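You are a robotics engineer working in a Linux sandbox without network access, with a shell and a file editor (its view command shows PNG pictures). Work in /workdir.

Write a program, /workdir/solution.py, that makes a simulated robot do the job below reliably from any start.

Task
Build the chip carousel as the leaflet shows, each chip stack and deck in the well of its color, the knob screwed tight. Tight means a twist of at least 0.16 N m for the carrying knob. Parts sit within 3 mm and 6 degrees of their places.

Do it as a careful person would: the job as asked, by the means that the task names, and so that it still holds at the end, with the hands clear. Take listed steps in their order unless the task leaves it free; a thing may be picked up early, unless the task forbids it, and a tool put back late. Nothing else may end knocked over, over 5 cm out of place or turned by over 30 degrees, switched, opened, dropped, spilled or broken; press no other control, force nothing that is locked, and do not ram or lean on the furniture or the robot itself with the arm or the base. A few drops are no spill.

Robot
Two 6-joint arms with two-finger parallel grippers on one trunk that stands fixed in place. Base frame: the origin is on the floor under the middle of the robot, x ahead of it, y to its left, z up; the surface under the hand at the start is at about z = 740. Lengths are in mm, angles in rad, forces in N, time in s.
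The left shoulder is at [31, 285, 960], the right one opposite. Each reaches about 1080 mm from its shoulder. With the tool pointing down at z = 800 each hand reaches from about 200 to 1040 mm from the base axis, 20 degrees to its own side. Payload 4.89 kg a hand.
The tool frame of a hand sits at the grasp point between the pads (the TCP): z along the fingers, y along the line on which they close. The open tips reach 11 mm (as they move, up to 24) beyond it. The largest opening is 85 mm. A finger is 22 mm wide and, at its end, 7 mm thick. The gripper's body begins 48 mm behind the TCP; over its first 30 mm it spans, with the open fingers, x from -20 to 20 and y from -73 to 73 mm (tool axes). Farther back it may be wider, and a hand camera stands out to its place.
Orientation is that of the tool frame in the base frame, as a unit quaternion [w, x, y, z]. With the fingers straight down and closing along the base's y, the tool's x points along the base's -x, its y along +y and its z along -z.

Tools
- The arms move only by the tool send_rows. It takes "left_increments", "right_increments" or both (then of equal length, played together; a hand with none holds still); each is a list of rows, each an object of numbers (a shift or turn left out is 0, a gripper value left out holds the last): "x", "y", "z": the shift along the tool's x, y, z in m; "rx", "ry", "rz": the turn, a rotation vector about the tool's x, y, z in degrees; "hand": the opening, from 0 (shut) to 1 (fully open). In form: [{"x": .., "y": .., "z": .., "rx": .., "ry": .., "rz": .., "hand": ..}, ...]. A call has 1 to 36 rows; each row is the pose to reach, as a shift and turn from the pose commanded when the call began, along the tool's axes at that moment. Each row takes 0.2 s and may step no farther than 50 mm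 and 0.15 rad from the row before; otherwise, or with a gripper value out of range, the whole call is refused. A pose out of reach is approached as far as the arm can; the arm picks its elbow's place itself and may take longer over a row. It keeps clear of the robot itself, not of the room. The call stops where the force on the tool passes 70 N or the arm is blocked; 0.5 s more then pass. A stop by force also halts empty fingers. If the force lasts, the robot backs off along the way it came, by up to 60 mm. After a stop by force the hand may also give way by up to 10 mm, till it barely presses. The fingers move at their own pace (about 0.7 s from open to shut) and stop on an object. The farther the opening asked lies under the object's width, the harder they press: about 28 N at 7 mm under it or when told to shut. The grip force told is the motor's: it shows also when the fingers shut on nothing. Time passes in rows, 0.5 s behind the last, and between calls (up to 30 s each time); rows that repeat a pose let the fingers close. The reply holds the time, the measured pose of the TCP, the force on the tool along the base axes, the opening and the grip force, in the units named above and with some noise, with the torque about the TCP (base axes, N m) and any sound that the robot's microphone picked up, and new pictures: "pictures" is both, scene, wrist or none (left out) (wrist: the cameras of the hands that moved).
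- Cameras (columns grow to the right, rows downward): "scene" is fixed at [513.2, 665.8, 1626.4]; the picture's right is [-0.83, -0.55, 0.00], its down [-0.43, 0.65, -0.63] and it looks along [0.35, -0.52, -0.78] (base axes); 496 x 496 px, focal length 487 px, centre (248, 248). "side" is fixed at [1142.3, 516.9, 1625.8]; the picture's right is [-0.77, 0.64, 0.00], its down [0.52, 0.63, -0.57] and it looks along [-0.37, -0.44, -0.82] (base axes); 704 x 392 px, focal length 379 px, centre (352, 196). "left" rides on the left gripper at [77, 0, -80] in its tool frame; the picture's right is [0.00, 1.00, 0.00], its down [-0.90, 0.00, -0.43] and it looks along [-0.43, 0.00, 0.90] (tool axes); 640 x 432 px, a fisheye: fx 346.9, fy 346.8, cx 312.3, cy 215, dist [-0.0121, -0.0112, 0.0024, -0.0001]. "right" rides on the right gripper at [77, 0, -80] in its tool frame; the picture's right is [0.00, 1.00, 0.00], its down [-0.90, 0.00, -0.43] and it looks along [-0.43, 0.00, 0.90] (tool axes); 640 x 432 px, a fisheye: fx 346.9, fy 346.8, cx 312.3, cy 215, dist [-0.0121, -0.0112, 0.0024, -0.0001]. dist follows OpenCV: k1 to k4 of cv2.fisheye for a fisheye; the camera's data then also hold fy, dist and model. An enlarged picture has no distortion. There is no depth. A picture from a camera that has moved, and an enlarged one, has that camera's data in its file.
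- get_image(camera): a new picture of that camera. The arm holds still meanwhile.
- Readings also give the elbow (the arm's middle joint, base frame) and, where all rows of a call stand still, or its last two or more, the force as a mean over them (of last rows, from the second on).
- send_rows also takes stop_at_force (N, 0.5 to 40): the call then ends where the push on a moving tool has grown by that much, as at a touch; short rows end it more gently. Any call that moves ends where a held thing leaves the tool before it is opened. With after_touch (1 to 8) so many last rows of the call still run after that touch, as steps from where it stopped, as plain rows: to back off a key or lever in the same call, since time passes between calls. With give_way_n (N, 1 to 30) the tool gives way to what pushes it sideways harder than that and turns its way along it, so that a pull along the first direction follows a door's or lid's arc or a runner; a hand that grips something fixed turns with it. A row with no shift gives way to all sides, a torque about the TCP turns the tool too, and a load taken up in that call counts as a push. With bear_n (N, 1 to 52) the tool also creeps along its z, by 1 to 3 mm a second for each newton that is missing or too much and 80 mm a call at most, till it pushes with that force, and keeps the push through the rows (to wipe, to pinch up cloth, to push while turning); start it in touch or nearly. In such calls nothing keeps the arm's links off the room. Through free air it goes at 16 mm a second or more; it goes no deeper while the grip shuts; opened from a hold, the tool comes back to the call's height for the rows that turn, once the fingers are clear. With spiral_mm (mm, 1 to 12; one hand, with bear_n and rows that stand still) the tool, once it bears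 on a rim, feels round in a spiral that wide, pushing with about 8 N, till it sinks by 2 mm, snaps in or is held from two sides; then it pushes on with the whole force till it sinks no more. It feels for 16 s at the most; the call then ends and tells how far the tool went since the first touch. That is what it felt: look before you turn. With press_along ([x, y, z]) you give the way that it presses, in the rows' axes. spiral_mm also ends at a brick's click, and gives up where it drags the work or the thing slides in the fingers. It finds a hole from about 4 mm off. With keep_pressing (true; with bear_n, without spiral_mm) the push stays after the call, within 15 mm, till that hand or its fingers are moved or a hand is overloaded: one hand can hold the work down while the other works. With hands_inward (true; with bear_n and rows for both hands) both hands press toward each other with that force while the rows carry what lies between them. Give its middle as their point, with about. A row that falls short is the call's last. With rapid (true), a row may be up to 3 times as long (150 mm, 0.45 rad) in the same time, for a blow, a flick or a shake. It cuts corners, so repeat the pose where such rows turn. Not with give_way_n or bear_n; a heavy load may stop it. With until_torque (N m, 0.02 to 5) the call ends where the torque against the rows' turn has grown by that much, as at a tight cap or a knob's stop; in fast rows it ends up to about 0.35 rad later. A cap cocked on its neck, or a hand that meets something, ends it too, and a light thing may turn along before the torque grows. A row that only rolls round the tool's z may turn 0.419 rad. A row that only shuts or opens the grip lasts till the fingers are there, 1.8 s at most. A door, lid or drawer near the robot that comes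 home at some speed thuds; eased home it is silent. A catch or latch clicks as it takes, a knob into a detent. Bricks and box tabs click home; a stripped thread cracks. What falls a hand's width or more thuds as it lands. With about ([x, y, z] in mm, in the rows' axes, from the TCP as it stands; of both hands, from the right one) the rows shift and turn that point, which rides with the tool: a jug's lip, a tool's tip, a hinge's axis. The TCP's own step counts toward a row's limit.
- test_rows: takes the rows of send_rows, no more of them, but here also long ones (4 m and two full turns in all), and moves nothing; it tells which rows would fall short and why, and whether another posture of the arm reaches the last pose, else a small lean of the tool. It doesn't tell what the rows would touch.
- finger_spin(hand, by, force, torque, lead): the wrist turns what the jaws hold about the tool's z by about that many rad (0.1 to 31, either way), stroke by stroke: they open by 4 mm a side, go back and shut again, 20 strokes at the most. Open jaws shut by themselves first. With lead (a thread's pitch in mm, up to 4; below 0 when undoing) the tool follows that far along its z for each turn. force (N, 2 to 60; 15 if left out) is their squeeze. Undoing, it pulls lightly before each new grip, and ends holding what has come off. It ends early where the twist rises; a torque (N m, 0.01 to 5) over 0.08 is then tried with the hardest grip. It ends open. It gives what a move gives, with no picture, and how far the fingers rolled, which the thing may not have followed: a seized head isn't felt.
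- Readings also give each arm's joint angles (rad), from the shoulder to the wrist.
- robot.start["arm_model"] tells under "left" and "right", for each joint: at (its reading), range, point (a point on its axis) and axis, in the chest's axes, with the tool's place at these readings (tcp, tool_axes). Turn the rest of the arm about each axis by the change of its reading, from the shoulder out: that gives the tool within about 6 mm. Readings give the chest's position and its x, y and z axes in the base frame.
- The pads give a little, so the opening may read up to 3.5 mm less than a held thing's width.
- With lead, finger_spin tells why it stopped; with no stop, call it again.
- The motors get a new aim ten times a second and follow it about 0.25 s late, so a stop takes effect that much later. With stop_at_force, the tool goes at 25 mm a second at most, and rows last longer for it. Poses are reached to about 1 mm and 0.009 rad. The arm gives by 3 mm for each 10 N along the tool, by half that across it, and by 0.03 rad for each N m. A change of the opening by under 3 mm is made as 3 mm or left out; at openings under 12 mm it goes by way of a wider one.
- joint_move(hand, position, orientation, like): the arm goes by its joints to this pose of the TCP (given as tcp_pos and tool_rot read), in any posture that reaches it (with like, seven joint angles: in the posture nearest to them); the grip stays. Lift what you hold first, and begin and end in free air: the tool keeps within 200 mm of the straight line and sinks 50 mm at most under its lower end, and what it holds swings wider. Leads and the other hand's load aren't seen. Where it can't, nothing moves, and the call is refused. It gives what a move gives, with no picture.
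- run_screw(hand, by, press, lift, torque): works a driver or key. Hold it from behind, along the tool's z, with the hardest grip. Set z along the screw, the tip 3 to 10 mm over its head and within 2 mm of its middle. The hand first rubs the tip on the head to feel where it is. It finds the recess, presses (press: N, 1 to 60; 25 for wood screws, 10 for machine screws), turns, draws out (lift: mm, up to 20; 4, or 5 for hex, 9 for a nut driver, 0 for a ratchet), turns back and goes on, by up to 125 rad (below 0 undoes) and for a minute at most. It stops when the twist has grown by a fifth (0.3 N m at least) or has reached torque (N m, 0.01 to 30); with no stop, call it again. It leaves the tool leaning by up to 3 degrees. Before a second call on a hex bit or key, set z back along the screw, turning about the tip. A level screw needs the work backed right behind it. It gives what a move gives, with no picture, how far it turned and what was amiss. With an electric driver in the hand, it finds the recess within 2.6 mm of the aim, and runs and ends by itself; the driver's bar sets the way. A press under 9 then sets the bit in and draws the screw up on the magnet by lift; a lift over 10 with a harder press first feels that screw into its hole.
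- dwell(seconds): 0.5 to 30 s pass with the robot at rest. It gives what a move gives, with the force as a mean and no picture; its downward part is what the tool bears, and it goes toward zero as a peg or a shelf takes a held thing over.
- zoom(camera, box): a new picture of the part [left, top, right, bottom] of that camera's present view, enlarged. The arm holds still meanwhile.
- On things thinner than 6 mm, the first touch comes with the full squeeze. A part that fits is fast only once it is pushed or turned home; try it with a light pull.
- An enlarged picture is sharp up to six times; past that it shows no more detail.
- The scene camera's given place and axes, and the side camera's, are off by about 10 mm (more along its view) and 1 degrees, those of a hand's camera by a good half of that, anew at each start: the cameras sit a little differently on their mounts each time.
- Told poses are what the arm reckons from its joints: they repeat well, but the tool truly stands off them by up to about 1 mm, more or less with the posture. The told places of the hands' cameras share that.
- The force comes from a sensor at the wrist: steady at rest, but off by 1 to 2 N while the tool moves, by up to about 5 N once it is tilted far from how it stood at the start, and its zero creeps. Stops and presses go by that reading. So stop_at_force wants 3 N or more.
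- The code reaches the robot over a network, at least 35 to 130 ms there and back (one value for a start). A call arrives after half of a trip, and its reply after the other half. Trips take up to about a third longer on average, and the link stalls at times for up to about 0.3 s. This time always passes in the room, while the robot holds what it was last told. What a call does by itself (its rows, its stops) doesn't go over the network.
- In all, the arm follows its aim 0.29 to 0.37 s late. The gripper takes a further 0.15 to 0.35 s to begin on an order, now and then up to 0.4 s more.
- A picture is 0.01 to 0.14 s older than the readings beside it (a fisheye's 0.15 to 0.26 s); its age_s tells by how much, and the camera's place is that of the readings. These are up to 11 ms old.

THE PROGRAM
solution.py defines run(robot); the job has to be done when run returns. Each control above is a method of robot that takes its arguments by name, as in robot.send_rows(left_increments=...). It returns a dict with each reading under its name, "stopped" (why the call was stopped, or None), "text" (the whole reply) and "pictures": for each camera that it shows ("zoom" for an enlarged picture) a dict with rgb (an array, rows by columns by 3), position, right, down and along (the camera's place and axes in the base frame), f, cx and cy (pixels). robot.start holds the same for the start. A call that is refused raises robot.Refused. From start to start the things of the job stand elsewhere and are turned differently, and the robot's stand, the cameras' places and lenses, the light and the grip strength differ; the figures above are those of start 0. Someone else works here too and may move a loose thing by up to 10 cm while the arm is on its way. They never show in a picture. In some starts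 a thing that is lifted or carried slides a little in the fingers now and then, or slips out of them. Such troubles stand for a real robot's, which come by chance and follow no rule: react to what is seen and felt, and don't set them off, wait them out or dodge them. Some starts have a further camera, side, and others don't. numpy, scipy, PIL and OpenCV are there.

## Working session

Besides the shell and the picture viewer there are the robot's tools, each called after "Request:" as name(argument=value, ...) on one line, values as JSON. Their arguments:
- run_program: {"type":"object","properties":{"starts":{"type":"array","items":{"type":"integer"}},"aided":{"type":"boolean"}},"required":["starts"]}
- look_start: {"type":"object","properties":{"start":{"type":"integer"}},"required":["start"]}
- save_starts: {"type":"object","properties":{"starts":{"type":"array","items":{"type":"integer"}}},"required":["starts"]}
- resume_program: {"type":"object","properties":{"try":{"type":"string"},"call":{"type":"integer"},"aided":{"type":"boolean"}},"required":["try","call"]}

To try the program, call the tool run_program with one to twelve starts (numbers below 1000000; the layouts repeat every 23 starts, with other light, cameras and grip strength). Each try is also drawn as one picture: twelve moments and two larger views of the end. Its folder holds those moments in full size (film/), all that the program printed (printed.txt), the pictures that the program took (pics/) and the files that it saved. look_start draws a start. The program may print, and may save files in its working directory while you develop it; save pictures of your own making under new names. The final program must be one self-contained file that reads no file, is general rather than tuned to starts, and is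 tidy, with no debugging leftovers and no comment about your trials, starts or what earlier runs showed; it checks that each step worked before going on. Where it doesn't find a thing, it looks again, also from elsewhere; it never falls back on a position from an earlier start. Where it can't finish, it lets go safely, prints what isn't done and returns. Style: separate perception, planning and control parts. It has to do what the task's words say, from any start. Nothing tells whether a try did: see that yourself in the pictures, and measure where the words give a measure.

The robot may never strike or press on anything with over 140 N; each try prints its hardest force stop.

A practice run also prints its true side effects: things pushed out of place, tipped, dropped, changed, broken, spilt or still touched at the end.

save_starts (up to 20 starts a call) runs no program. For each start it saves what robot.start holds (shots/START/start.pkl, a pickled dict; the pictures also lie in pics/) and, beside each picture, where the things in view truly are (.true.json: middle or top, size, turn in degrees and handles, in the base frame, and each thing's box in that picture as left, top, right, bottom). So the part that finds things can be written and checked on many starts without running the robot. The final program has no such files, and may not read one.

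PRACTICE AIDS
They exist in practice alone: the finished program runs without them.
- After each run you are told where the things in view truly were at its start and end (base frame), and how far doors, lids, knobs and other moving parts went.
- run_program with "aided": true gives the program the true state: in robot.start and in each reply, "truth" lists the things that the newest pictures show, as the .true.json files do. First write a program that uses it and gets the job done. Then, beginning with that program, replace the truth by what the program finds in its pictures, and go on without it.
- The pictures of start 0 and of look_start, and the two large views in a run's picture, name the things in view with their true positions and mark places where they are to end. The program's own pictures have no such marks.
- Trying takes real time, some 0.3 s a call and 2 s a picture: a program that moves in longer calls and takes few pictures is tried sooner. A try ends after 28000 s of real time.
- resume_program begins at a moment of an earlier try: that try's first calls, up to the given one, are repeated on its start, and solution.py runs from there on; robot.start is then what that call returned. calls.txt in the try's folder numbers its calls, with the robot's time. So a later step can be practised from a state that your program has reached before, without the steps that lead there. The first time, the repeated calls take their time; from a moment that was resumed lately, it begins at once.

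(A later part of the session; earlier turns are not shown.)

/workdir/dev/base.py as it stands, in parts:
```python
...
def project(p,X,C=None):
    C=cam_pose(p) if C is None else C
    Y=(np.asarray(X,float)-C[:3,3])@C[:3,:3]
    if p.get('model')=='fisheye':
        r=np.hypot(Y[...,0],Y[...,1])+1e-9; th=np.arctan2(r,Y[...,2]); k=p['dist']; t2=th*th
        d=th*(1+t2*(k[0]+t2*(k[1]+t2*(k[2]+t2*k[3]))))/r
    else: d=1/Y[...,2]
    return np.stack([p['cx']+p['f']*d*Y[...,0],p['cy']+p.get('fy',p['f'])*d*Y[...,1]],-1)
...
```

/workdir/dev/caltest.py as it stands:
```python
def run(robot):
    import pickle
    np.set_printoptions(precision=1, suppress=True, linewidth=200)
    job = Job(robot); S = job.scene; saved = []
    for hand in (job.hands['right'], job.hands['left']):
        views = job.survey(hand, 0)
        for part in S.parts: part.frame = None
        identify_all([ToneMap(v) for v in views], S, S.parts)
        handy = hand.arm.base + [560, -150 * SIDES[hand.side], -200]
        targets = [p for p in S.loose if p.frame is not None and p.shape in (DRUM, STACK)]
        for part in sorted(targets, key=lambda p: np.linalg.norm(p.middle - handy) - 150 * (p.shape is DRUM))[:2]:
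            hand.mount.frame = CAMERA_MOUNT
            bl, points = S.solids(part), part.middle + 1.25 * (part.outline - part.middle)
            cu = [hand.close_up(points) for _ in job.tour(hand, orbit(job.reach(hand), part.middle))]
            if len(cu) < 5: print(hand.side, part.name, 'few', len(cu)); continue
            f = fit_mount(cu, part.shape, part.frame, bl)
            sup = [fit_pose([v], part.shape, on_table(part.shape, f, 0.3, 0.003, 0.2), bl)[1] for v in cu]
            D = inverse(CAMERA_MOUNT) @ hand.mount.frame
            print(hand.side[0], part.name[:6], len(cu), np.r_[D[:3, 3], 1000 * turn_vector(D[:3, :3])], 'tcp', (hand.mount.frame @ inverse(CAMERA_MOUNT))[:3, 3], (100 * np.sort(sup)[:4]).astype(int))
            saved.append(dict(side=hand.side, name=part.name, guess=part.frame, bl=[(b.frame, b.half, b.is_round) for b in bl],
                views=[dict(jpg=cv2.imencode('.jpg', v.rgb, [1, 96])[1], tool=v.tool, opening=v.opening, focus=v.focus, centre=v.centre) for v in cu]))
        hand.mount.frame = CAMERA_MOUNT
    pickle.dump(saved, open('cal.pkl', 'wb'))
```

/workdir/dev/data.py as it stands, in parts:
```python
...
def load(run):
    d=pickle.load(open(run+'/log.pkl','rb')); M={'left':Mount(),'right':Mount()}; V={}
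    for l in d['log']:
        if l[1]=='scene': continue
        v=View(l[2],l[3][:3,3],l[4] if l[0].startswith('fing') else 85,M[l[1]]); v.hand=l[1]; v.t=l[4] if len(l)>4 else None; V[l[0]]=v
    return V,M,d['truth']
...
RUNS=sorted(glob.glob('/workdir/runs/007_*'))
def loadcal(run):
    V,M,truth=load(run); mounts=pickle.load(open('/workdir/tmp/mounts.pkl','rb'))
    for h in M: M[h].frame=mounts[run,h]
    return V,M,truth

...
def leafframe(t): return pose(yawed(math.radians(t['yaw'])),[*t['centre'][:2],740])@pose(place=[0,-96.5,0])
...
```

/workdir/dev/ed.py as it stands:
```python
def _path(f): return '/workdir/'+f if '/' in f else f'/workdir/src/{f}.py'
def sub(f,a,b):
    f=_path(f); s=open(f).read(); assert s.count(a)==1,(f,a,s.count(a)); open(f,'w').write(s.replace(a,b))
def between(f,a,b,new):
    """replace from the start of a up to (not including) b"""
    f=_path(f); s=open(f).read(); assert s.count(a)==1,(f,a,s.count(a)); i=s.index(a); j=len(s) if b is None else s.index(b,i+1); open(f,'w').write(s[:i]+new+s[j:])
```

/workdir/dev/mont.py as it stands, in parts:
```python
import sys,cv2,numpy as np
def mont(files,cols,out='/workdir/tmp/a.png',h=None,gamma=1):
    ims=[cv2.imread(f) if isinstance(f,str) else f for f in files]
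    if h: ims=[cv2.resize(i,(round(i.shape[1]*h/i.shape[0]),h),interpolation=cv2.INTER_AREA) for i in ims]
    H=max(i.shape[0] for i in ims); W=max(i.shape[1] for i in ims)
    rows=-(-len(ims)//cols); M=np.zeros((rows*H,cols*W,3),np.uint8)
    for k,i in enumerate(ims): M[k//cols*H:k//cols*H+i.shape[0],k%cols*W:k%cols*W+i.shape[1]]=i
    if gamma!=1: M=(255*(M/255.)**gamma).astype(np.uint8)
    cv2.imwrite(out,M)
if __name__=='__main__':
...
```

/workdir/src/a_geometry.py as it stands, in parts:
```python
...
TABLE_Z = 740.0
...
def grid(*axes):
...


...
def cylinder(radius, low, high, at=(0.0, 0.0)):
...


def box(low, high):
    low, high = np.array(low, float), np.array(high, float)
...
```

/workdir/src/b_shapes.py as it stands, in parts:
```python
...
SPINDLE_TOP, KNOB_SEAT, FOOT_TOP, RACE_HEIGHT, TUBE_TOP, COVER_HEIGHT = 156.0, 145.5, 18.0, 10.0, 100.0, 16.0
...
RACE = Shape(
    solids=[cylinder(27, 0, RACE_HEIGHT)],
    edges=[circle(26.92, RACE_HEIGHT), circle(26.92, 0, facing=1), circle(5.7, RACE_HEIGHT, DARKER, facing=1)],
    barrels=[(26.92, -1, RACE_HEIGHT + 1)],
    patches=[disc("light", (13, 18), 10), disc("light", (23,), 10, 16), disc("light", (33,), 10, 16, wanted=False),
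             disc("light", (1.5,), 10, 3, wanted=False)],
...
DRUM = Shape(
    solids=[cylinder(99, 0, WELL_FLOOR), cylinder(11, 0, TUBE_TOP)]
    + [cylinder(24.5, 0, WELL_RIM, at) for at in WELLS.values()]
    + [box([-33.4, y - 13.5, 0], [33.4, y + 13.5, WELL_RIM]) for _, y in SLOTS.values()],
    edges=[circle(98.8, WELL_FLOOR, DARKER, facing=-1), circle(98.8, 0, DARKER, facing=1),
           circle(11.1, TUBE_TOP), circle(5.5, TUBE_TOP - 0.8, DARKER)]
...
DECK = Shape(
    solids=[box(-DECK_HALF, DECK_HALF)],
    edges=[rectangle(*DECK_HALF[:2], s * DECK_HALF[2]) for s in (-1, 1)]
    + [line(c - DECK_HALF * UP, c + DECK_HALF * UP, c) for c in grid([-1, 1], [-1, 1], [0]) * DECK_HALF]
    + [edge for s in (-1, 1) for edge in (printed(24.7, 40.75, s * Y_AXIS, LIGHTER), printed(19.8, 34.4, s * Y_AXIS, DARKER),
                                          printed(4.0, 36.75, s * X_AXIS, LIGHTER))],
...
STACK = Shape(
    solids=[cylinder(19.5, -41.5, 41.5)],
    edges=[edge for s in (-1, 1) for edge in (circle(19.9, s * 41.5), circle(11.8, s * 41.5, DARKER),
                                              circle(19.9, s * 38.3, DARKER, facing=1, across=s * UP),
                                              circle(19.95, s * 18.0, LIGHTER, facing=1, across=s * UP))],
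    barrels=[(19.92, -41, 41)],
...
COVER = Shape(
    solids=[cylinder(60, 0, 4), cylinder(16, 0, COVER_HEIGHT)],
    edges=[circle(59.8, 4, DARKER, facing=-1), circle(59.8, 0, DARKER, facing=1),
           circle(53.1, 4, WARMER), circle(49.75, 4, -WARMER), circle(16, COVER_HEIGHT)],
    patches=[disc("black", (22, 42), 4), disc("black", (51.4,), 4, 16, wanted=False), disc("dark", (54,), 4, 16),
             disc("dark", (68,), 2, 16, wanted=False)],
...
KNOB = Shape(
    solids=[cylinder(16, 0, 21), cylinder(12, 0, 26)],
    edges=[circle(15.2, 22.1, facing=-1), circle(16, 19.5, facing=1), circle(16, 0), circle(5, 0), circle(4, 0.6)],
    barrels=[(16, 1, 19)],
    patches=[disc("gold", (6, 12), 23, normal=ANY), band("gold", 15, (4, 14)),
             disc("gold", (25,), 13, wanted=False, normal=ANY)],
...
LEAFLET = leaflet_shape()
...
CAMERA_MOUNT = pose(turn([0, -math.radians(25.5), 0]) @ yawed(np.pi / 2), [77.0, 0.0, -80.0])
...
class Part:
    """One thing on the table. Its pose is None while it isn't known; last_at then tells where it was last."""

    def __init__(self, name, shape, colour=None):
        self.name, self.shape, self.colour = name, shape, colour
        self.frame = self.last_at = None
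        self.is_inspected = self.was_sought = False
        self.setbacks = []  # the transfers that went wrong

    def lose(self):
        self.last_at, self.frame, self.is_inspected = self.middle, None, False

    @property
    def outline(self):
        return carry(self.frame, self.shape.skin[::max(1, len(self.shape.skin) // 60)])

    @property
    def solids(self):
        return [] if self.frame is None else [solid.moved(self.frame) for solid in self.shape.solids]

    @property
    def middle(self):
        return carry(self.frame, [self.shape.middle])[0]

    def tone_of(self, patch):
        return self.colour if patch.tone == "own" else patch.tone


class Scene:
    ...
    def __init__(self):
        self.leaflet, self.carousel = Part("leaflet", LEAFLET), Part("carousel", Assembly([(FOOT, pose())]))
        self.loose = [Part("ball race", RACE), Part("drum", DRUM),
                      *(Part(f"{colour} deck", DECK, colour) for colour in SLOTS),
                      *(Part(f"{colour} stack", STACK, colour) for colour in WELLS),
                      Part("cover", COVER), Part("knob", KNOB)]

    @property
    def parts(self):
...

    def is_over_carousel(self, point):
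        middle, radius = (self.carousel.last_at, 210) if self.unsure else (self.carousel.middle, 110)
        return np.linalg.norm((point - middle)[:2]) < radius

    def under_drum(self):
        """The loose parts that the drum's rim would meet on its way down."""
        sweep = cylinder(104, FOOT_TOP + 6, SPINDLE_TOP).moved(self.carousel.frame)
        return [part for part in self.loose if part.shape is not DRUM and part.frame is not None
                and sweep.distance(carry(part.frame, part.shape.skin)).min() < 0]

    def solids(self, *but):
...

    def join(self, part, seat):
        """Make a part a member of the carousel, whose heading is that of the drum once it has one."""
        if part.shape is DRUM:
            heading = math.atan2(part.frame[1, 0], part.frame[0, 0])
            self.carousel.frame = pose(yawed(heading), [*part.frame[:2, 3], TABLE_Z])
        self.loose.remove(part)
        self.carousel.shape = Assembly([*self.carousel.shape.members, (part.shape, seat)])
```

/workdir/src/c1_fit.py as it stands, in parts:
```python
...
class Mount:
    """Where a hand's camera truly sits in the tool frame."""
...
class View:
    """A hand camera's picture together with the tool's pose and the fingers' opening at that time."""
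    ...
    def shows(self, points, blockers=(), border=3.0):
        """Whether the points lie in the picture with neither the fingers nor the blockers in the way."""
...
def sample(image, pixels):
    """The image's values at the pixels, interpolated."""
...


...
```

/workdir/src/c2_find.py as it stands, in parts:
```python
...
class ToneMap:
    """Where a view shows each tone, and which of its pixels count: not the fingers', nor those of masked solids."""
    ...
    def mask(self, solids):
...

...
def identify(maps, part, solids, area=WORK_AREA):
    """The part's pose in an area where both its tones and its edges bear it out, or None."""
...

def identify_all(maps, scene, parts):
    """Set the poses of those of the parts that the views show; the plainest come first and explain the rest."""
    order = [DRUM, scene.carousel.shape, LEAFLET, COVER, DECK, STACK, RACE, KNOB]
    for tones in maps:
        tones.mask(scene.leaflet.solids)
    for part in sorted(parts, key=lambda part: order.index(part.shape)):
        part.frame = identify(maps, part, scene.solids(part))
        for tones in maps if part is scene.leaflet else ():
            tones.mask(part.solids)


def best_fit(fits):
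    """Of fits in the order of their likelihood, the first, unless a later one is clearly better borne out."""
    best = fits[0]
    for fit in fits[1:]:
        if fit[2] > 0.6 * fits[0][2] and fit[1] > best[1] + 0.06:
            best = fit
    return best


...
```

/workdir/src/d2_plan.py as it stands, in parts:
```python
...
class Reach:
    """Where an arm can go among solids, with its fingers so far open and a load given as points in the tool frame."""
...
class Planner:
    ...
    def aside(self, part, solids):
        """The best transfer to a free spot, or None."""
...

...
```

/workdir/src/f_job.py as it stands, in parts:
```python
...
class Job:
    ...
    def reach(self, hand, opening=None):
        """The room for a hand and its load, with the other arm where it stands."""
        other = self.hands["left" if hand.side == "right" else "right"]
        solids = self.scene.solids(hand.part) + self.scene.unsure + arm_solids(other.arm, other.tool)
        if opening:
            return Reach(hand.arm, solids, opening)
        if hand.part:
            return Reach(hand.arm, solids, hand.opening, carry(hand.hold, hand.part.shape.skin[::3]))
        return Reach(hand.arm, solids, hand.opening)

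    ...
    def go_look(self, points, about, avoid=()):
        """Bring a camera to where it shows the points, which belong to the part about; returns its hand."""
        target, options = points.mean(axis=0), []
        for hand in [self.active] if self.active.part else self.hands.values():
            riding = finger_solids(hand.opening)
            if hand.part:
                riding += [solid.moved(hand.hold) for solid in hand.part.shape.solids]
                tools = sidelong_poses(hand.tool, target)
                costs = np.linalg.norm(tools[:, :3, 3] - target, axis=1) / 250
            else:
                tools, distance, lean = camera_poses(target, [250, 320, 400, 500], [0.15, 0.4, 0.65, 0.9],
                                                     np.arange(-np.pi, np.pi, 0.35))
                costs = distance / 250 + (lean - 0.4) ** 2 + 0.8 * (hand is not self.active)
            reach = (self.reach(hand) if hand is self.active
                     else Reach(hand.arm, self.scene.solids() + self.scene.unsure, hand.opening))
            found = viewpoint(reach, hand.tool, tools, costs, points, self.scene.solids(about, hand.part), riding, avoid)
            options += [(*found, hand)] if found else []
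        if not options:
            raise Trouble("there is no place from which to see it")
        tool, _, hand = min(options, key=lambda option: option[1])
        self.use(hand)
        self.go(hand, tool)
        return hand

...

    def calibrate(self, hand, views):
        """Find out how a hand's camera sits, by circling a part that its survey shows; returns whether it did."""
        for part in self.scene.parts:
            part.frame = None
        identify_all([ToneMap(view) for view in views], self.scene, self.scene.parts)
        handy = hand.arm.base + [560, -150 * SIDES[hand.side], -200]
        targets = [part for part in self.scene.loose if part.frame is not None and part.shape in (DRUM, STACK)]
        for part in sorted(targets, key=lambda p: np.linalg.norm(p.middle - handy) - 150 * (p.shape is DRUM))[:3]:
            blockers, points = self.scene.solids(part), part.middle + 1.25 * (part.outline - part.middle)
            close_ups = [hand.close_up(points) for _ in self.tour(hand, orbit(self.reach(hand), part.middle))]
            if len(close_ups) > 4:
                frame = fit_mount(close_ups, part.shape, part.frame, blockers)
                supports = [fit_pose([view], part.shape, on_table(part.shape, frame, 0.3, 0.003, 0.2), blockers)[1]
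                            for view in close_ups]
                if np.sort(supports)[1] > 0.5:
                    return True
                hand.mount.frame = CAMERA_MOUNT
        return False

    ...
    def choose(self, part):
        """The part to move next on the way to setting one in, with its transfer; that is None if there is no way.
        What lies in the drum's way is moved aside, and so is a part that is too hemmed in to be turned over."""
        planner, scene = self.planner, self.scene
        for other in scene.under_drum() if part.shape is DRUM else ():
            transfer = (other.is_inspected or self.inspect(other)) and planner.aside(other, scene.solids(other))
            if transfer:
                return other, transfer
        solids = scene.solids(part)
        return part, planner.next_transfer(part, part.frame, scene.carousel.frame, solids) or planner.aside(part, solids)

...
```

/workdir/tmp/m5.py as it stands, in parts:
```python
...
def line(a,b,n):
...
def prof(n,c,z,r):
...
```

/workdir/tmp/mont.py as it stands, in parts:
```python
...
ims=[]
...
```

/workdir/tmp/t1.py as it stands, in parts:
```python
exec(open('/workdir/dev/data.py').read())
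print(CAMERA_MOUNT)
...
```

View /workdir/tmp/a.png

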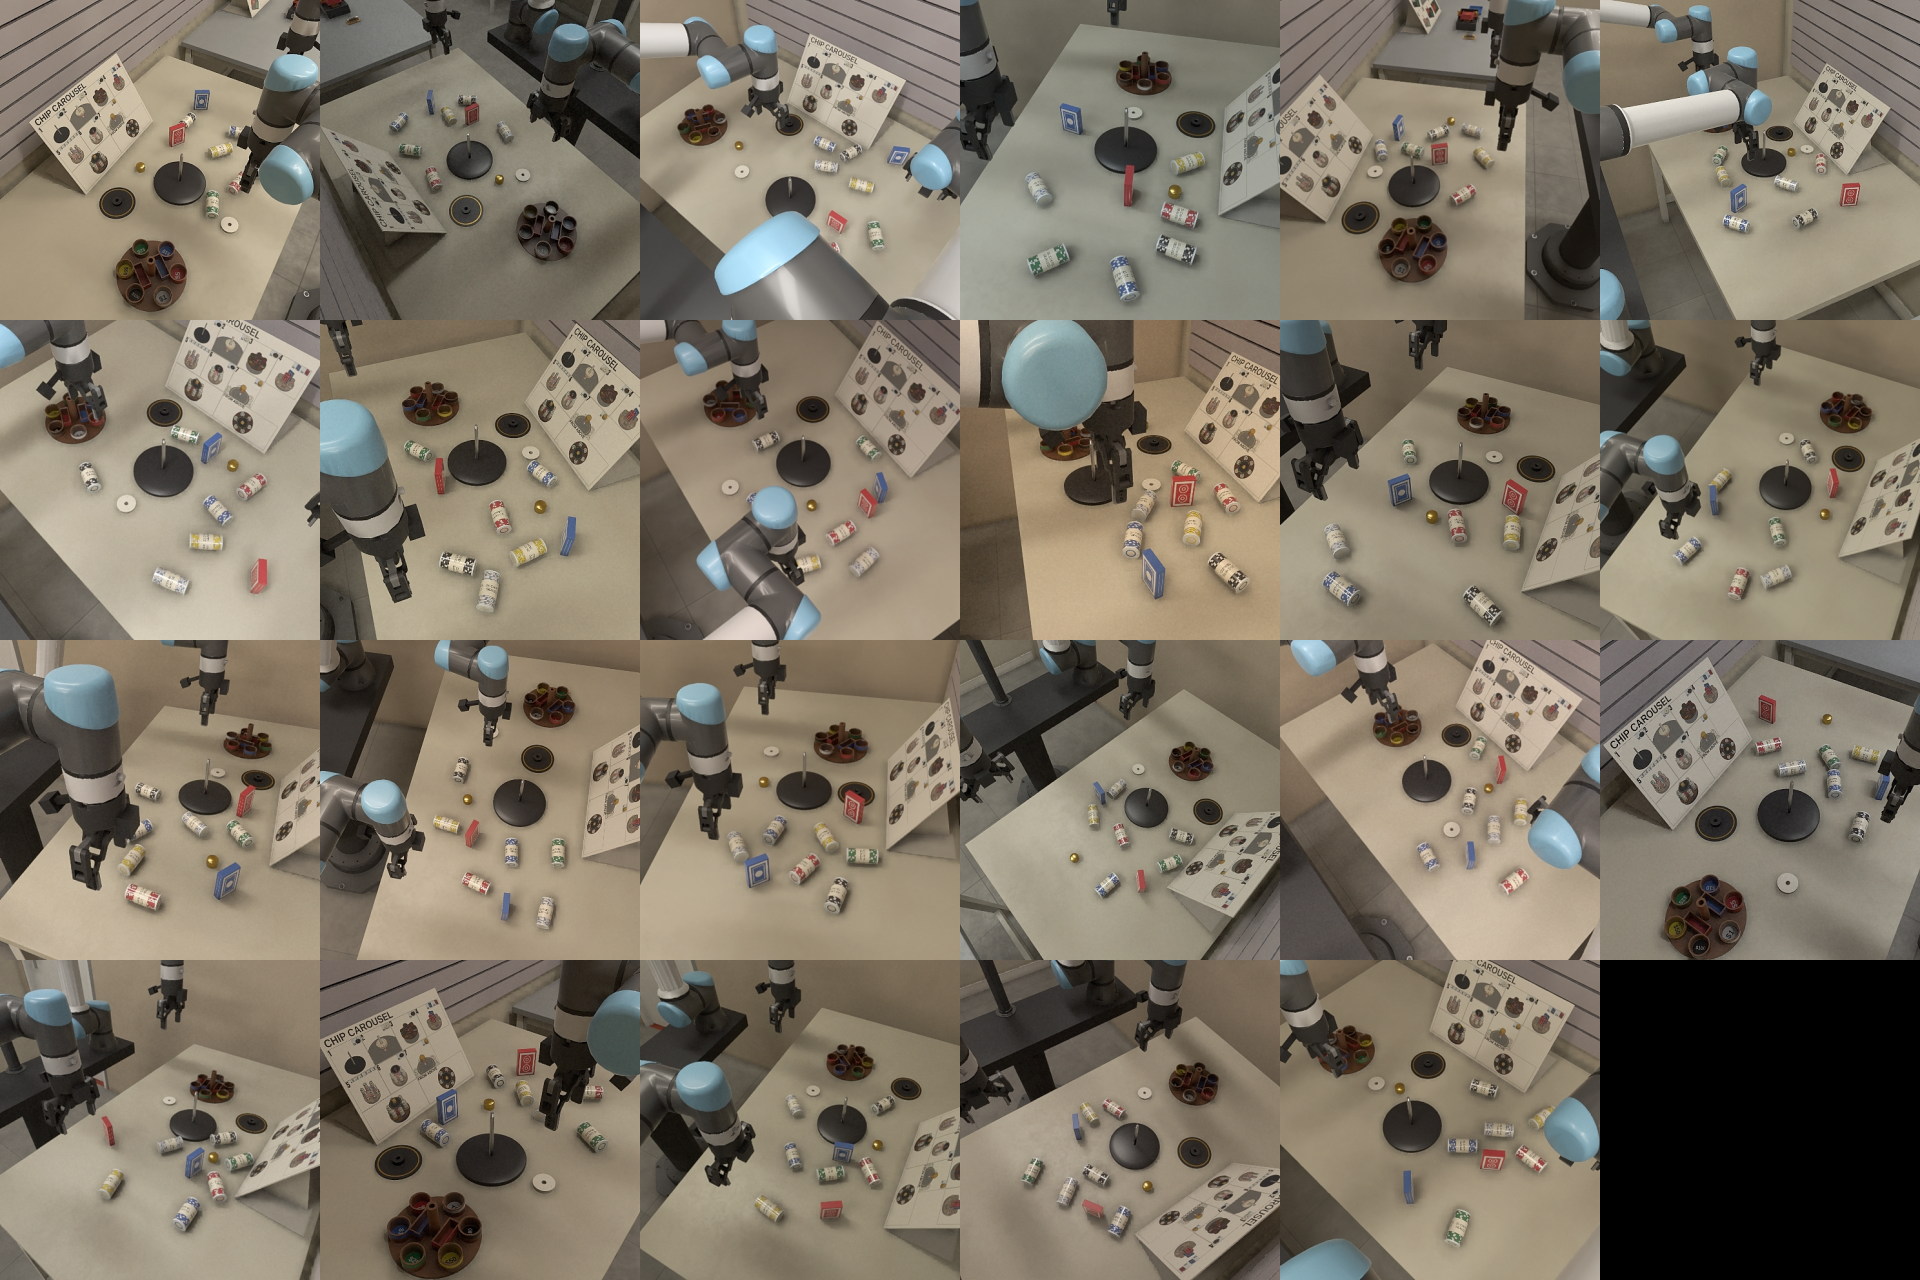

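```bash
cd /workdir; cat > tmp/t30.py <<'E'
import sys; sys.argv=sys.argv[:1]
exec(open('/workdir/dev/data.py').read())
ims=[]
for run in RUNS[:6]:
    V,M,truth=loadcal(run); lt=[t for t in truth if t['name']=='leaflet'][0]; L=leafframe(lt)[:3,3]
    P=grid(np.arange(-800,600,2.5),np.arange(-900,1000,2.5),[740])+[L[0],L[1],0]; acc=0;w=1e-6
    for k,v in V.items():
        if not k.startswith('surv'): continue
        s=v.shows(P)/np.linalg.norm(P-v.eye,axis=1)**6*1e15; acc=acc+sample(v.rgb.astype(np.float32),v.project(P))*s[:,None]; w=w+s
    im=(255*(acc/w[:,None]/255)**.7).reshape(560,760,3)[::-1,::-1,::-1].astype(np.uint8).copy()
    for y in range(-900,1000,100): c=int(759-(y+900)/2.5); cv2.line(im,(c,0),(c,8 if y%500 else 25),(0,0,255),1)
    for x in range(-800,600,100): r=int(559-(x+800)/2.5); cv2.line(im,(0,r),(8 if x%500 else 25,r),(0,0,255),1)
    cv2.putText(im,f'{run[-7:]} {L[:2].round()}',(40,550),0,.6,(0,255,255),2); ims.append(im)
cv2.imwrite('/workdir/tmp/a.png',np.vstack([np.hstack(ims[i:i+2]) for i in (0,2)]))
E
python3 tmp/t30.py
```

```text
Traceback (most recent call last):
  File "/workdir/tmp/t30.py", line 5, in <module>
    V,M,truth=loadcal(run); lt=[t for t in truth if t['name']=='leaflet'][0]; L=leafframe(lt)[:3,3]
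              ~~~~~~~^^^^^
  File "<string>", line 34, in loadcal
  File "<string>", line 16, in load
FileNotFoundError: [Errno 2] No such file or directory: '/workdir/runs/007_start24/log.pkl'
```

View /workdir/tmp/a.png

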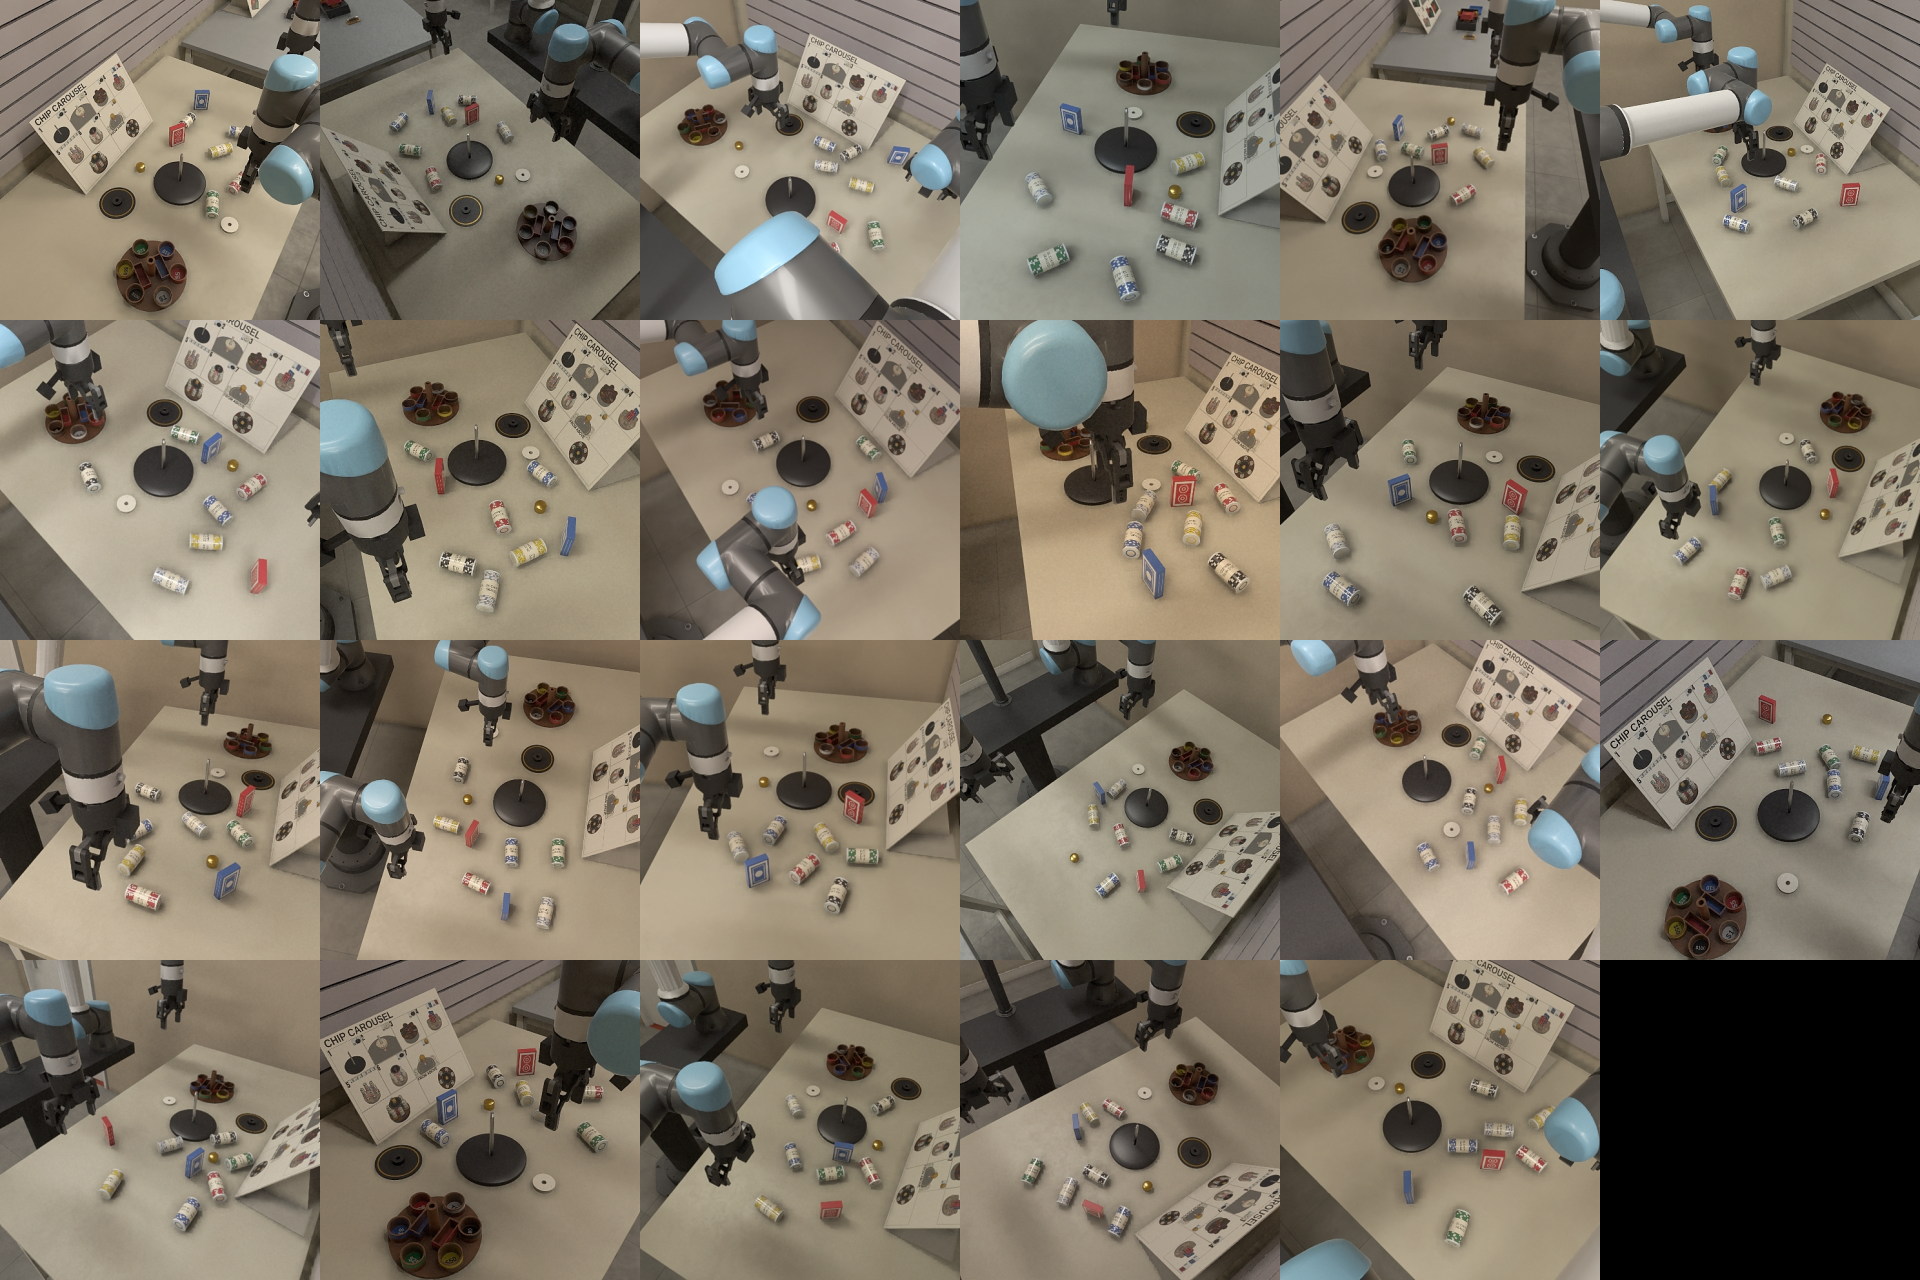

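```bash
cd /workdir; ls runs/007_start24 runs/019_start28/pics | head -24 | tr '\n' ' '; cat runs/019_start28/pics/$(ls runs/019_start28/pics | grep 'right.json' | sed -n 2p) | tr -d ' \n'; echo; ls runs/01[2-8]*/fits.pkl | wc -l
```

```text
runs/007_start24: calls.txt film.png printed.txt solution.py  runs/019_start28/pics: 000_left.json 000_left.png 000_right.json 000_right.png 000_scene.json 000_scene.png 000_side.json 000_side.png 004_right.json 004_right.png 006_right.json 006_right.png 009_right.json 009_right.png 011_right.json 011_right.png 014_zoom.json {"position":[482.6,-1.3,1150.1],"right":[0.0007,1.0,0.0014],"down":[0.9021,-0.0012,0.4315],"along":[0.4315,0.0009,-0.9021],"f":346.9,"cx":312.3,"cy":215.0,"fy":346.8,"dist":[-0.0121,-0.0112,0.0024,-0.0001],"model":"fisheye","age_s":0.227}
51
```

```bash
cd /workdir; cat > tmp/t30.py <<'E'
import sys,json; sys.argv=sys.argv[:1]
exec(open('/workdir/dev/data.py').read())
from PIL import Image
ims=[]
for run,L in (('019_start28',(1007.5,150)),('019_start30',(1061.5,42)),('019_start24',(941.6,37.6)),('019_start25',(860.5,55))):
    P=grid(np.arange(-800,600,2.5),np.arange(-900,1000,2.5),[740])+[L[0],L[1],0]; acc=0;w=1e-6
    for f in sorted(glob.glob(f'/workdir/runs/{run}/pics/*t.json')):
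        j=json.load(open(f)); j['rgb']=np.array(Image.open(f[:-4]+'png').convert('RGB')); A=np.array([j['right'],j['down'],j['along']]).T@CAMERA_MOUNT[:3,:3].T
        v=View(j,j['position']-A@CAMERA_MOUNT[:3,3],85,Mount())
        s=v.shows(P)/np.linalg.norm(P-v.eye,axis=1)**6*1e15; acc=acc+sample(v.rgb.astype(np.float32),v.project(P))*s[:,None]; w=w+s
    im=(255*(acc/w[:,None]/255)**.7).reshape(560,760,3)[::-1,::-1,::-1].astype(np.uint8).copy()
    for y in range(-900,1000,100): c=int(759-(y+900)/2.5); cv2.line(im,(c,0),(c,8 if y%500 else 25),(0,0,255),1)
    for x in range(-800,600,100): r=int(559-(x+800)/2.5); cv2.line(im,(0,r),(8 if x%500 else 25,r),(0,0,255),1)
    cv2.putText(im,f'{run[-7:]} {L}',(40,550),0,.6,(0,255,255),2); ims.append(im)
cv2.imwrite('/workdir/tmp/a.png',np.vstack([np.hstack(ims[i:i+2]) for i in (0,2)]))
E
python3 tmp/t30.py
```

```text
(no output)
```

View /workdir/tmp/a.png

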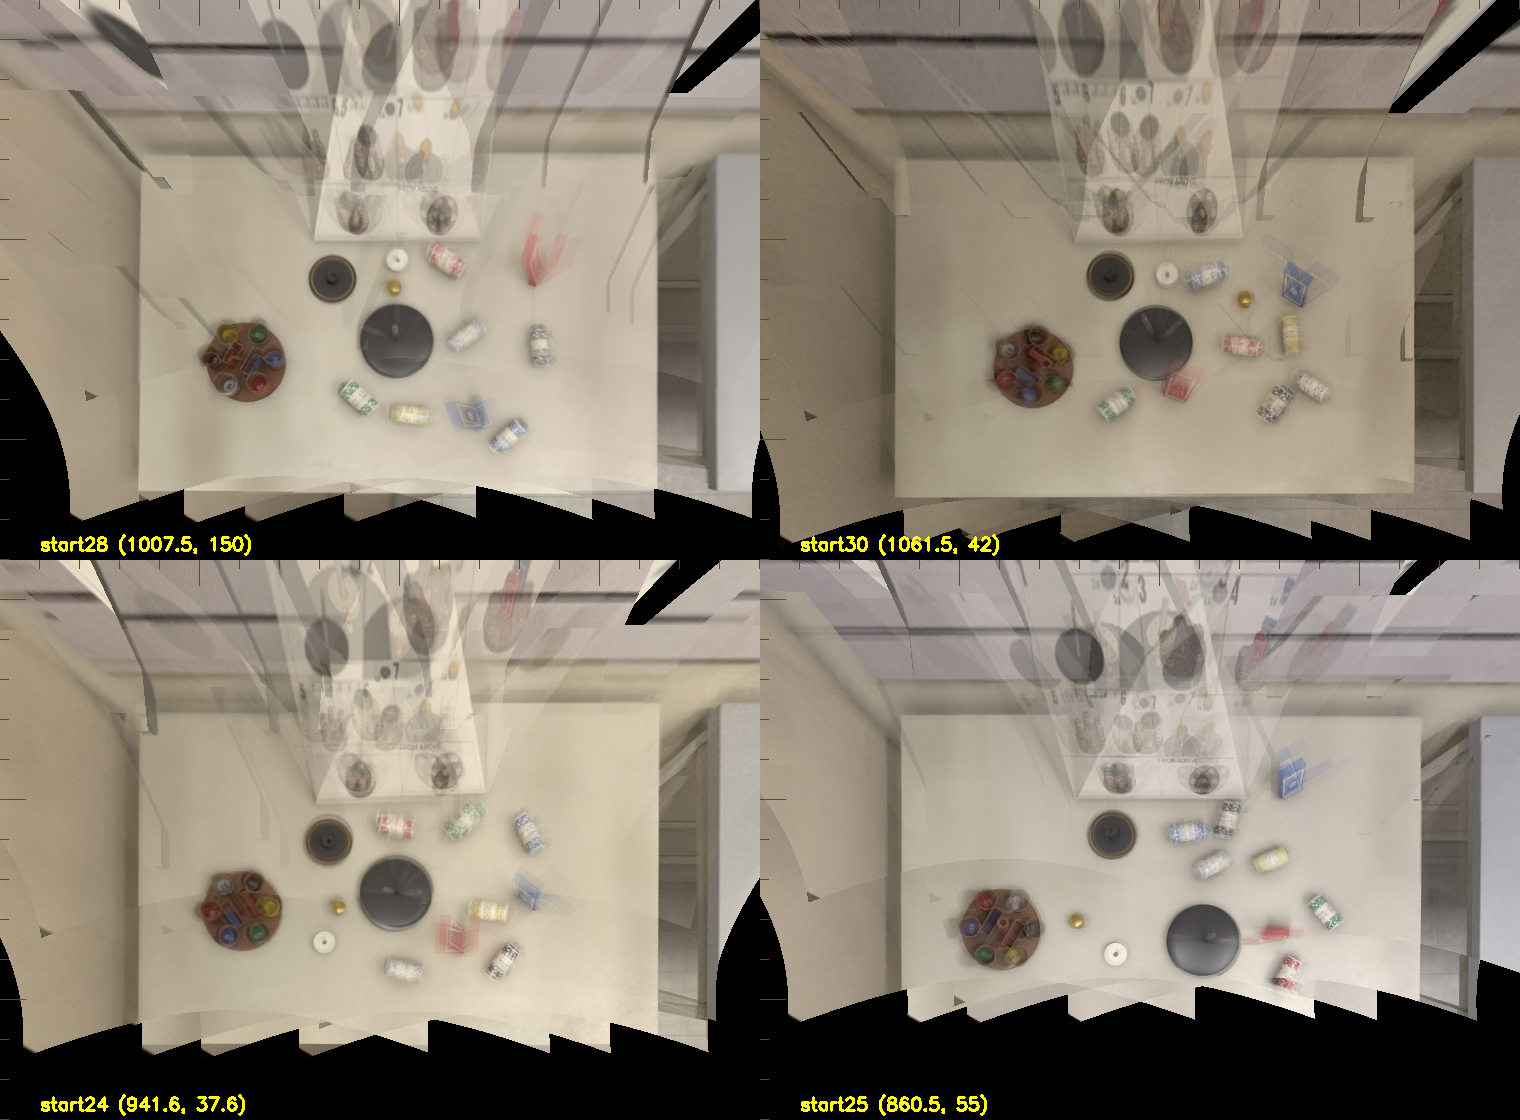

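```bash
cd /workdir; cat > tmp/t31.py <<'E'
import sys,json; sys.argv=sys.argv[:1]
exec(open('/workdir/dev/data.py').read())
from PIL import Image
for run,L in (('019_start28',(1007.5,150)),('019_start30',(1061.5,42)),('019_start25',(860.5,55))):
    V=[]
    for f in sorted(glob.glob(f'/workdir/runs/{run}/pics/*right.json'))[1:5]:
        j=json.load(open(f)); j['rgb']=np.array(Image.open(f[:-4]+'png').convert('RGB')); A=np.array([j['right'],j['down'],j['along']]).T@CAMERA_MOUNT[:3,:3].T
        V.append(View(j,j['position']-A@CAMERA_MOUNT[:3,3],85,Mount()))
    out=[]
    for X in range(200,420,10):
        P=grid([L[0]+X],np.arange(-340,-200,5.)+L[1]-60,np.arange(740,1000,2.)); prof=[]
        for v in V[2:]:
            s=v.shows(P).reshape(-1,130); t=sample(v.tone,v.project(P)).sum(-1).reshape(-1,130); p=(t*s).sum(0)/np.where(s.sum(0)>3,s.sum(0),np.nan)
            prof.append(np.diff(p))
        ok=np.isfinite(prof[0]*prof[1]); out.append((X,round(float(np.corrcoef(prof[0][ok],prof[1][ok])[0,1]),2),int(ok.sum())))
    print(run,sorted(out,key=lambda o:-o[1])[:4])
E
python3 tmp/t31.py
```

```text
019_start28 [(200, nan, 0), (210, nan, 0), (220, nan, 0), (230, nan, 0)]
019_start30 [(200, nan, 0), (210, nan, 0), (220, nan, 0), (230, nan, 0)]
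019_start25 [(240, 0.96, 20), (230, 0.93, 23), (220, 0.88, 26), (250, 0.76, 17)]
numpy/lib/_function_base_impl.py:571: RuntimeWarning: Mean of empty slice.
  avg = a.mean(axis, **keepdims_kw)
numpy/_core/_methods.py:136: RuntimeWarning: invalid value encountered in divide
  ret = um.true_divide(
numpy/lib/_function_base_impl.py:3057: RuntimeWarning: Degrees of freedom <= 0 for slice
  c = cov(x, y, rowvar, dtype=dtype)
numpy/lib/_function_base_impl.py:2914: RuntimeWarning: divide by zero encountered in divide
  c *= np.true_divide(1, fact)
numpy/lib/_function_base_impl.py:2914: RuntimeWarning: invalid value encountered in multiply
  c *= np.true_divide(1, fact)
```

```bash
cd /workdir; python3 - <<'E'
exec(open('/workdir/dev/ed.py').read())
between('b_shapes','''    @property
    def unsure(self):''','    def under_drum(self):','''    def is_over_carousel(self, point):
        middle, radius = (self.carousel.last_at, 210) if self.carousel.frame is None else (self.carousel.middle, 110)
        return middle is not None and np.linalg.norm((point - middle)[:2]) < radius

''')
sub('b_shapes','''    def join(self, part, seat):''','''    def fence_in(self):
        """Bar the robot's own stand, and the room beyond the outermost things, where walls may be."""
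        known = np.array([part.middle for part in self.parts if part.frame is not None] + [[850, 430, 0], [850, -430, 0]])
        far, left, right = known[:, 0].max() + 110, known[:, 1].max() + 300, known[:, 1].min() - 300
        self.fence = [box([-200, -600, 0], [220, 600, 1200]), box([far, -2000, 0], [2000, 2000, 2000]),
                      box([-2000, left, 0], [2000, 2000, 2000]), box([-2000, -2000, 0], [2000, right, 2000])]

    def obstacles(self, *but):
        """What the arms keep clear of. A carousel that is lost from sight may be anywhere round its last place."""
        is_lost = self.carousel.frame is None and self.carousel.last_at is not None
        unsure = [cylinder(200, TABLE_Z, TABLE_Z + SPINDLE_TOP, self.carousel.last_at)] if is_lost else []
        return self.solids(*but) + self.fence + unsure

    def join(self, part, seat):''')
sub('b_shapes','''                      Part("cover", COVER), Part("knob", KNOB)]
''','''                      Part("cover", COVER), Part("knob", KNOB)]
        self.fence_in()
''')
sub('f_job','self.scene.solids(hand.part) + self.scene.unsure + arm_solids','self.scene.obstacles(hand.part) + arm_solids')
sub('f_job','''            reach = (self.reach(hand) if hand is self.active
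                     else Reach(hand.arm, self.scene.solids() + self.scene.unsure, hand.opening))
''','''            reach = self.reach(hand) if hand is self.active else Reach(hand.arm, self.scene.obstacles(), hand.opening)
''')
sub('f_job','solids = self.scene.solids(hand.part) + self.scene.unsure\n','solids = self.scene.obstacles(hand.part)\n')
sub('f_job','planner.aside(other, scene.solids(other))','planner.aside(other, scene.obstacles(other))')
sub('f_job','''        solids = scene.solids(part)
        return part,''','''        solids = scene.obstacles(part)
        return part,''')
sub('f_job','''    def calibrate(self, hand, views):
        """Find out how a hand's camera sits, by circling a part that its survey shows; returns whether it did."""
        for part in self.scene.parts:
            part.frame = None
        identify_all([ToneMap(view) for view in views], self.scene, self.scene.parts)
''','''    def calibrate(self, hand, views):
        """Find out how a hand's camera sits, by circling a part that its survey shows; returns whether it did."""
        identify_all(views, self.scene)
''')
sub('f_job','''        for part in self.scene.parts:
            part.frame = None
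        identify_all([ToneMap(view) for view in views], self.scene, self.scene.parts)
''','''        identify_all(views, self.scene)
''')
between('c2_find','def identify_all(','def best_fit(','''def identify_all(views, scene):
    """Set the poses of all parts anew from what the views show; the plainest come first and explain the rest."""
    maps, order = [ToneMap(view) for view in views], [DRUM, scene.carousel.shape, LEAFLET, COVER, DECK, STACK, RACE, KNOB]
    for part in scene.parts:
        part.frame = None
    for part in sorted(scene.parts, key=lambda part: order.index(part.shape)):
        part.frame = identify(maps, part, scene.solids(part))
        for tones in maps if part is scene.leaflet else ():
            tones.mask(part.solids)
    scene.fence_in()


''')
sub('dev/caltest.py','''        for part in S.parts: part.frame = None
        identify_all([ToneMap(v) for v in views], S, S.parts)
''','''        identify_all(views, S)
''')
E
grep -A12 "INJECT red deck" runs/018_start24/trace.txt | cut -c1-200; grep -A22 "INJECT carousel" runs/018_start27/trace.txt | cut -c1-200; grep -A32 "INJECT carousel" runs/018_start30/trace.txt | grep "IDENT\|FIT" | cut -c1-200
```

```text
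INJECT red deck [686.5 -18.1 931.9]
!! set_in dropped
BACK_OFF
  140 t272.2 l send_r n9  at[ 686.6  -19.5 1019.3] w69.6 F[0.6 0.2 0.2] T[-4. 10. -1.] 
FIND red deck
  141 t274.3 l send_r n5  at[725.5   0.8 959.4] w69.2 F[ 0.5 -0.2  0.3] T[1. 7. 1.] 
  FIT#29 rest:measure ASM s0.85 c890 at[704.9  50.2 817.7] d[-0.6 -0.2 -0.3] r[ 0.  0. -0.] ERR[-0.1  0.2 -0.3] tilt0/0.0
  FIT#30 seat:is_seated DECK s0.61 c113 at[718.9  31.5 820. ] d[-0.4  6.4  0.7] r[-1.6 -5.8  0.1] ERR[126.9 135.5  35. ] tilt0/6.0
INSTALL blue deck
INSPECT blue deck
  144 t277.6 l send_r n9  at[ 672.4 -223.8  916.7] w69.2 F[0.2 1.1 0.7] T[-9.  6. -1.] 
  FIT#31 rest:inspect DECK s0.87 c216 at[ 680.5 -272.   785.7] d[-2.3  4.2  0.1] r[  0.    0.  -12.8] ERR[-0.5  1.   0.7] tilt0/0.0
NEXT_TRANSFER blue deck   
INJECT carousel [-21.9 -74.1   0. ]
  555 t1079.0 l send_r n15  at[732.7 126.2 953.2] w31.9 F[-0.4  0.1 -0.9] T[-1. -7.  1.] 
  FIT#134 rest:measure ASM s0.19 c868 at[736.7 154.9 818.2] d[ 3.2 29.1 -0.3] r[0.  0.  5.1] ERR[-18.3 -45.1   0.2] tilt0/0.0
!! set_in the carousel isn't where it was
BACK_OFF
  557 t1081.0 l send_r n3  at[732.9 126.  954.1] w31.9 F[-0.6  0.1 -0.9] T[  1. -11.   2.] 
FIND carousel
  558 t1083.0 l send_r n6  at[733.5 236.2 954.3] w31.9 F[-0.5 -0.1 -1.3] T[-1. -7.  0.] 
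  IDENTIFY carousel 1 None
  FIT#135 find ASM s0.00 c0 at[ 0.1  0.  78. ] d[0. 0. 0.] r[0. 0. 0.] ERR[-754.9 -200.  -740. ] tilt0/0.0
  560 t1085.8 l send_r n9  at[678.7  70.4 954.4] w31.9 F[-0.4  0.8 -1.2] T[-8. -4.  2.] 
  IDENTIFY carousel 2 None
  FIT#136 find ASM s0.00 c0 at[ 0.1  0.  78. ] d[0. 0. 0.] r[0. 0. 0.] ERR[-754.9 -200.  -740. ] tilt0/0.0
  562 t1088.2 l send_r n7  at[ 514.1   71.5 1014.3] w31.9 F[-0.3  0.5 -1.2] T[-5. -4.  2.] 
  IDENTIFY carousel 3 None
  FIT#137 find ASM s0.00 c0 at[ 0.1  0.  78. ] d[0. 0. 0.] r[0. 0. 0.] ERR[-754.9 -200.  -740. ] tilt0/0.0
SET_DOWN left 
  564 t1092.3 l send_r n15  at[ 667.  -152.7  807.2] w31.9 F[-0.5  0.4 -0.9] T[-5. -7.  2.] 
  FIT#138 held:measure_hold KNOB s0.82 c63 at[ 666.5 -153.5  787.2] d[-0.6 -0.8 -0.1] r[ 0.  -0.1  0. ] ERR[-0.5 -0.5  0.2] tilt0/0.4
  567 t1094.1 l send_r n3  at[ 668.5 -153.1  798.2] w31.9 F[-0.7  0.5 -0.7] T[ -8. -12.   2.] 
  568 t1096.3 l send_r n7 {'stop_at_force': 4.0} at[ 668.7 -153.   780.7] w31.9 F[-0.7  0.6 -0.9] T[-8. -9.  2.] 
  569 t1099.7 l send_r n17 {'stop_at_force': 4.0} at[ 668.3 -153.4  773. ] w31.9 F[-1.   0.9  0.6] T[-12. -12.   3.] stopped in row 14 (left hand): TOUCH
  570 t1101.3 l send_r n1  at[ 668.3 -153.4  773. ] w46.8 F[-0.5  0.5  0.4] T[-7. -6.  3.] 
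  FIT#133 rest:measure ASM s0.12 c855 at[798.8 -15.6 817.9] d[ 1.  -5.7 -0.1] r[0.  0.  3.7] ERR[ -6.2 -65.6  -0.1] tilt0/0.0
  IDENTIFY carousel 1 None
  FIT#134 find ASM s0.00 c0 at[ 0.1  0.  78. ] d[0. 0. 0.] r[0. 0. 0.] ERR[-804.9  -50.  -740. ] tilt0/0.0
  IDENTIFY carousel 2 None
  FIT#135 find ASM s0.00 c0 at[ 0.1  0.  78. ] d[0. 0. 0.] r[0. 0. 0.] ERR[-804.9  -50.  -740. ] tilt0/0.0
  IDENTIFY carousel 3 None
  FIT#136 find ASM s0.00 c0 at[ 0.1  0.  78. ] d[0. 0. 0.] r[0. 0. 0.] ERR[-804.9  -50.  -740. ] tilt0/0.0
  FIT#137 held:measure_hold KNOB s0.87 c55 at[ 884.6 -298.7  785.6] d[ 1.7  2.  -2.4] r[-0.3 -0.2  0. ] ERR[ 1.6  1.3 -1.4] tilt0/0.2
  IDENTIFY carousel 1 None
  FIT#138 find ASM s0.00 c0 at[ 0.1  0.  78. ] d[0. 0. 0.] r[0. 0. 0.] ERR[-804.9  -50.  -740. ] tilt0/0.0
  IDENTIFY carousel 2 None
  FIT#139 find ASM s0.00 c0 at[ 0.1  0.  78. ] d[0. 0. 0.] r[0. 0. 0.] ERR[-804.9  -50.  -740. ] tilt0/0.0
  IDENTIFY carousel 3 None
```

```bash
cd /workdir; for f in runs/01[2-57]_*/printed.txt; do grep -H "isn't where\|slipped\|fell off" $f; done | sed 's/runs.//; s/.printed.txt//' | tr '\n' ';'; python3 dev/mont.py 3 400 1 runs/018_start27/fit13[5-7].jpg runs/018_start30/fit13[4-6].jpg runs/018_start30/fit13[89].jpg runs/018_start24/fit030.jpg
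```

```text
012_start30:drum: it slipped out of the fingers;012_start41:blue deck: the black stack isn't where it was;013_start47:ball race: the ball race isn't where it was;013_start56:ball race: the yellow stack isn't where it was;013_start57:ball race: the carousel isn't where it was;013_start57:red deck: it slipped out of the fingers;013_start58:knob: the knob isn't where it was;014_start113:knob: it slipped out of the fingers;014_start114:white stack: the cover isn't where it was;014_start114:white stack: the cover isn't where it was;014_start117:ball race: the ball race isn't where it was;015_start109:ball race: the ball race isn't where it was;015_start109:knob: it slipped out of the fingers;017_start109:drum: the drum isn't where it was;
```

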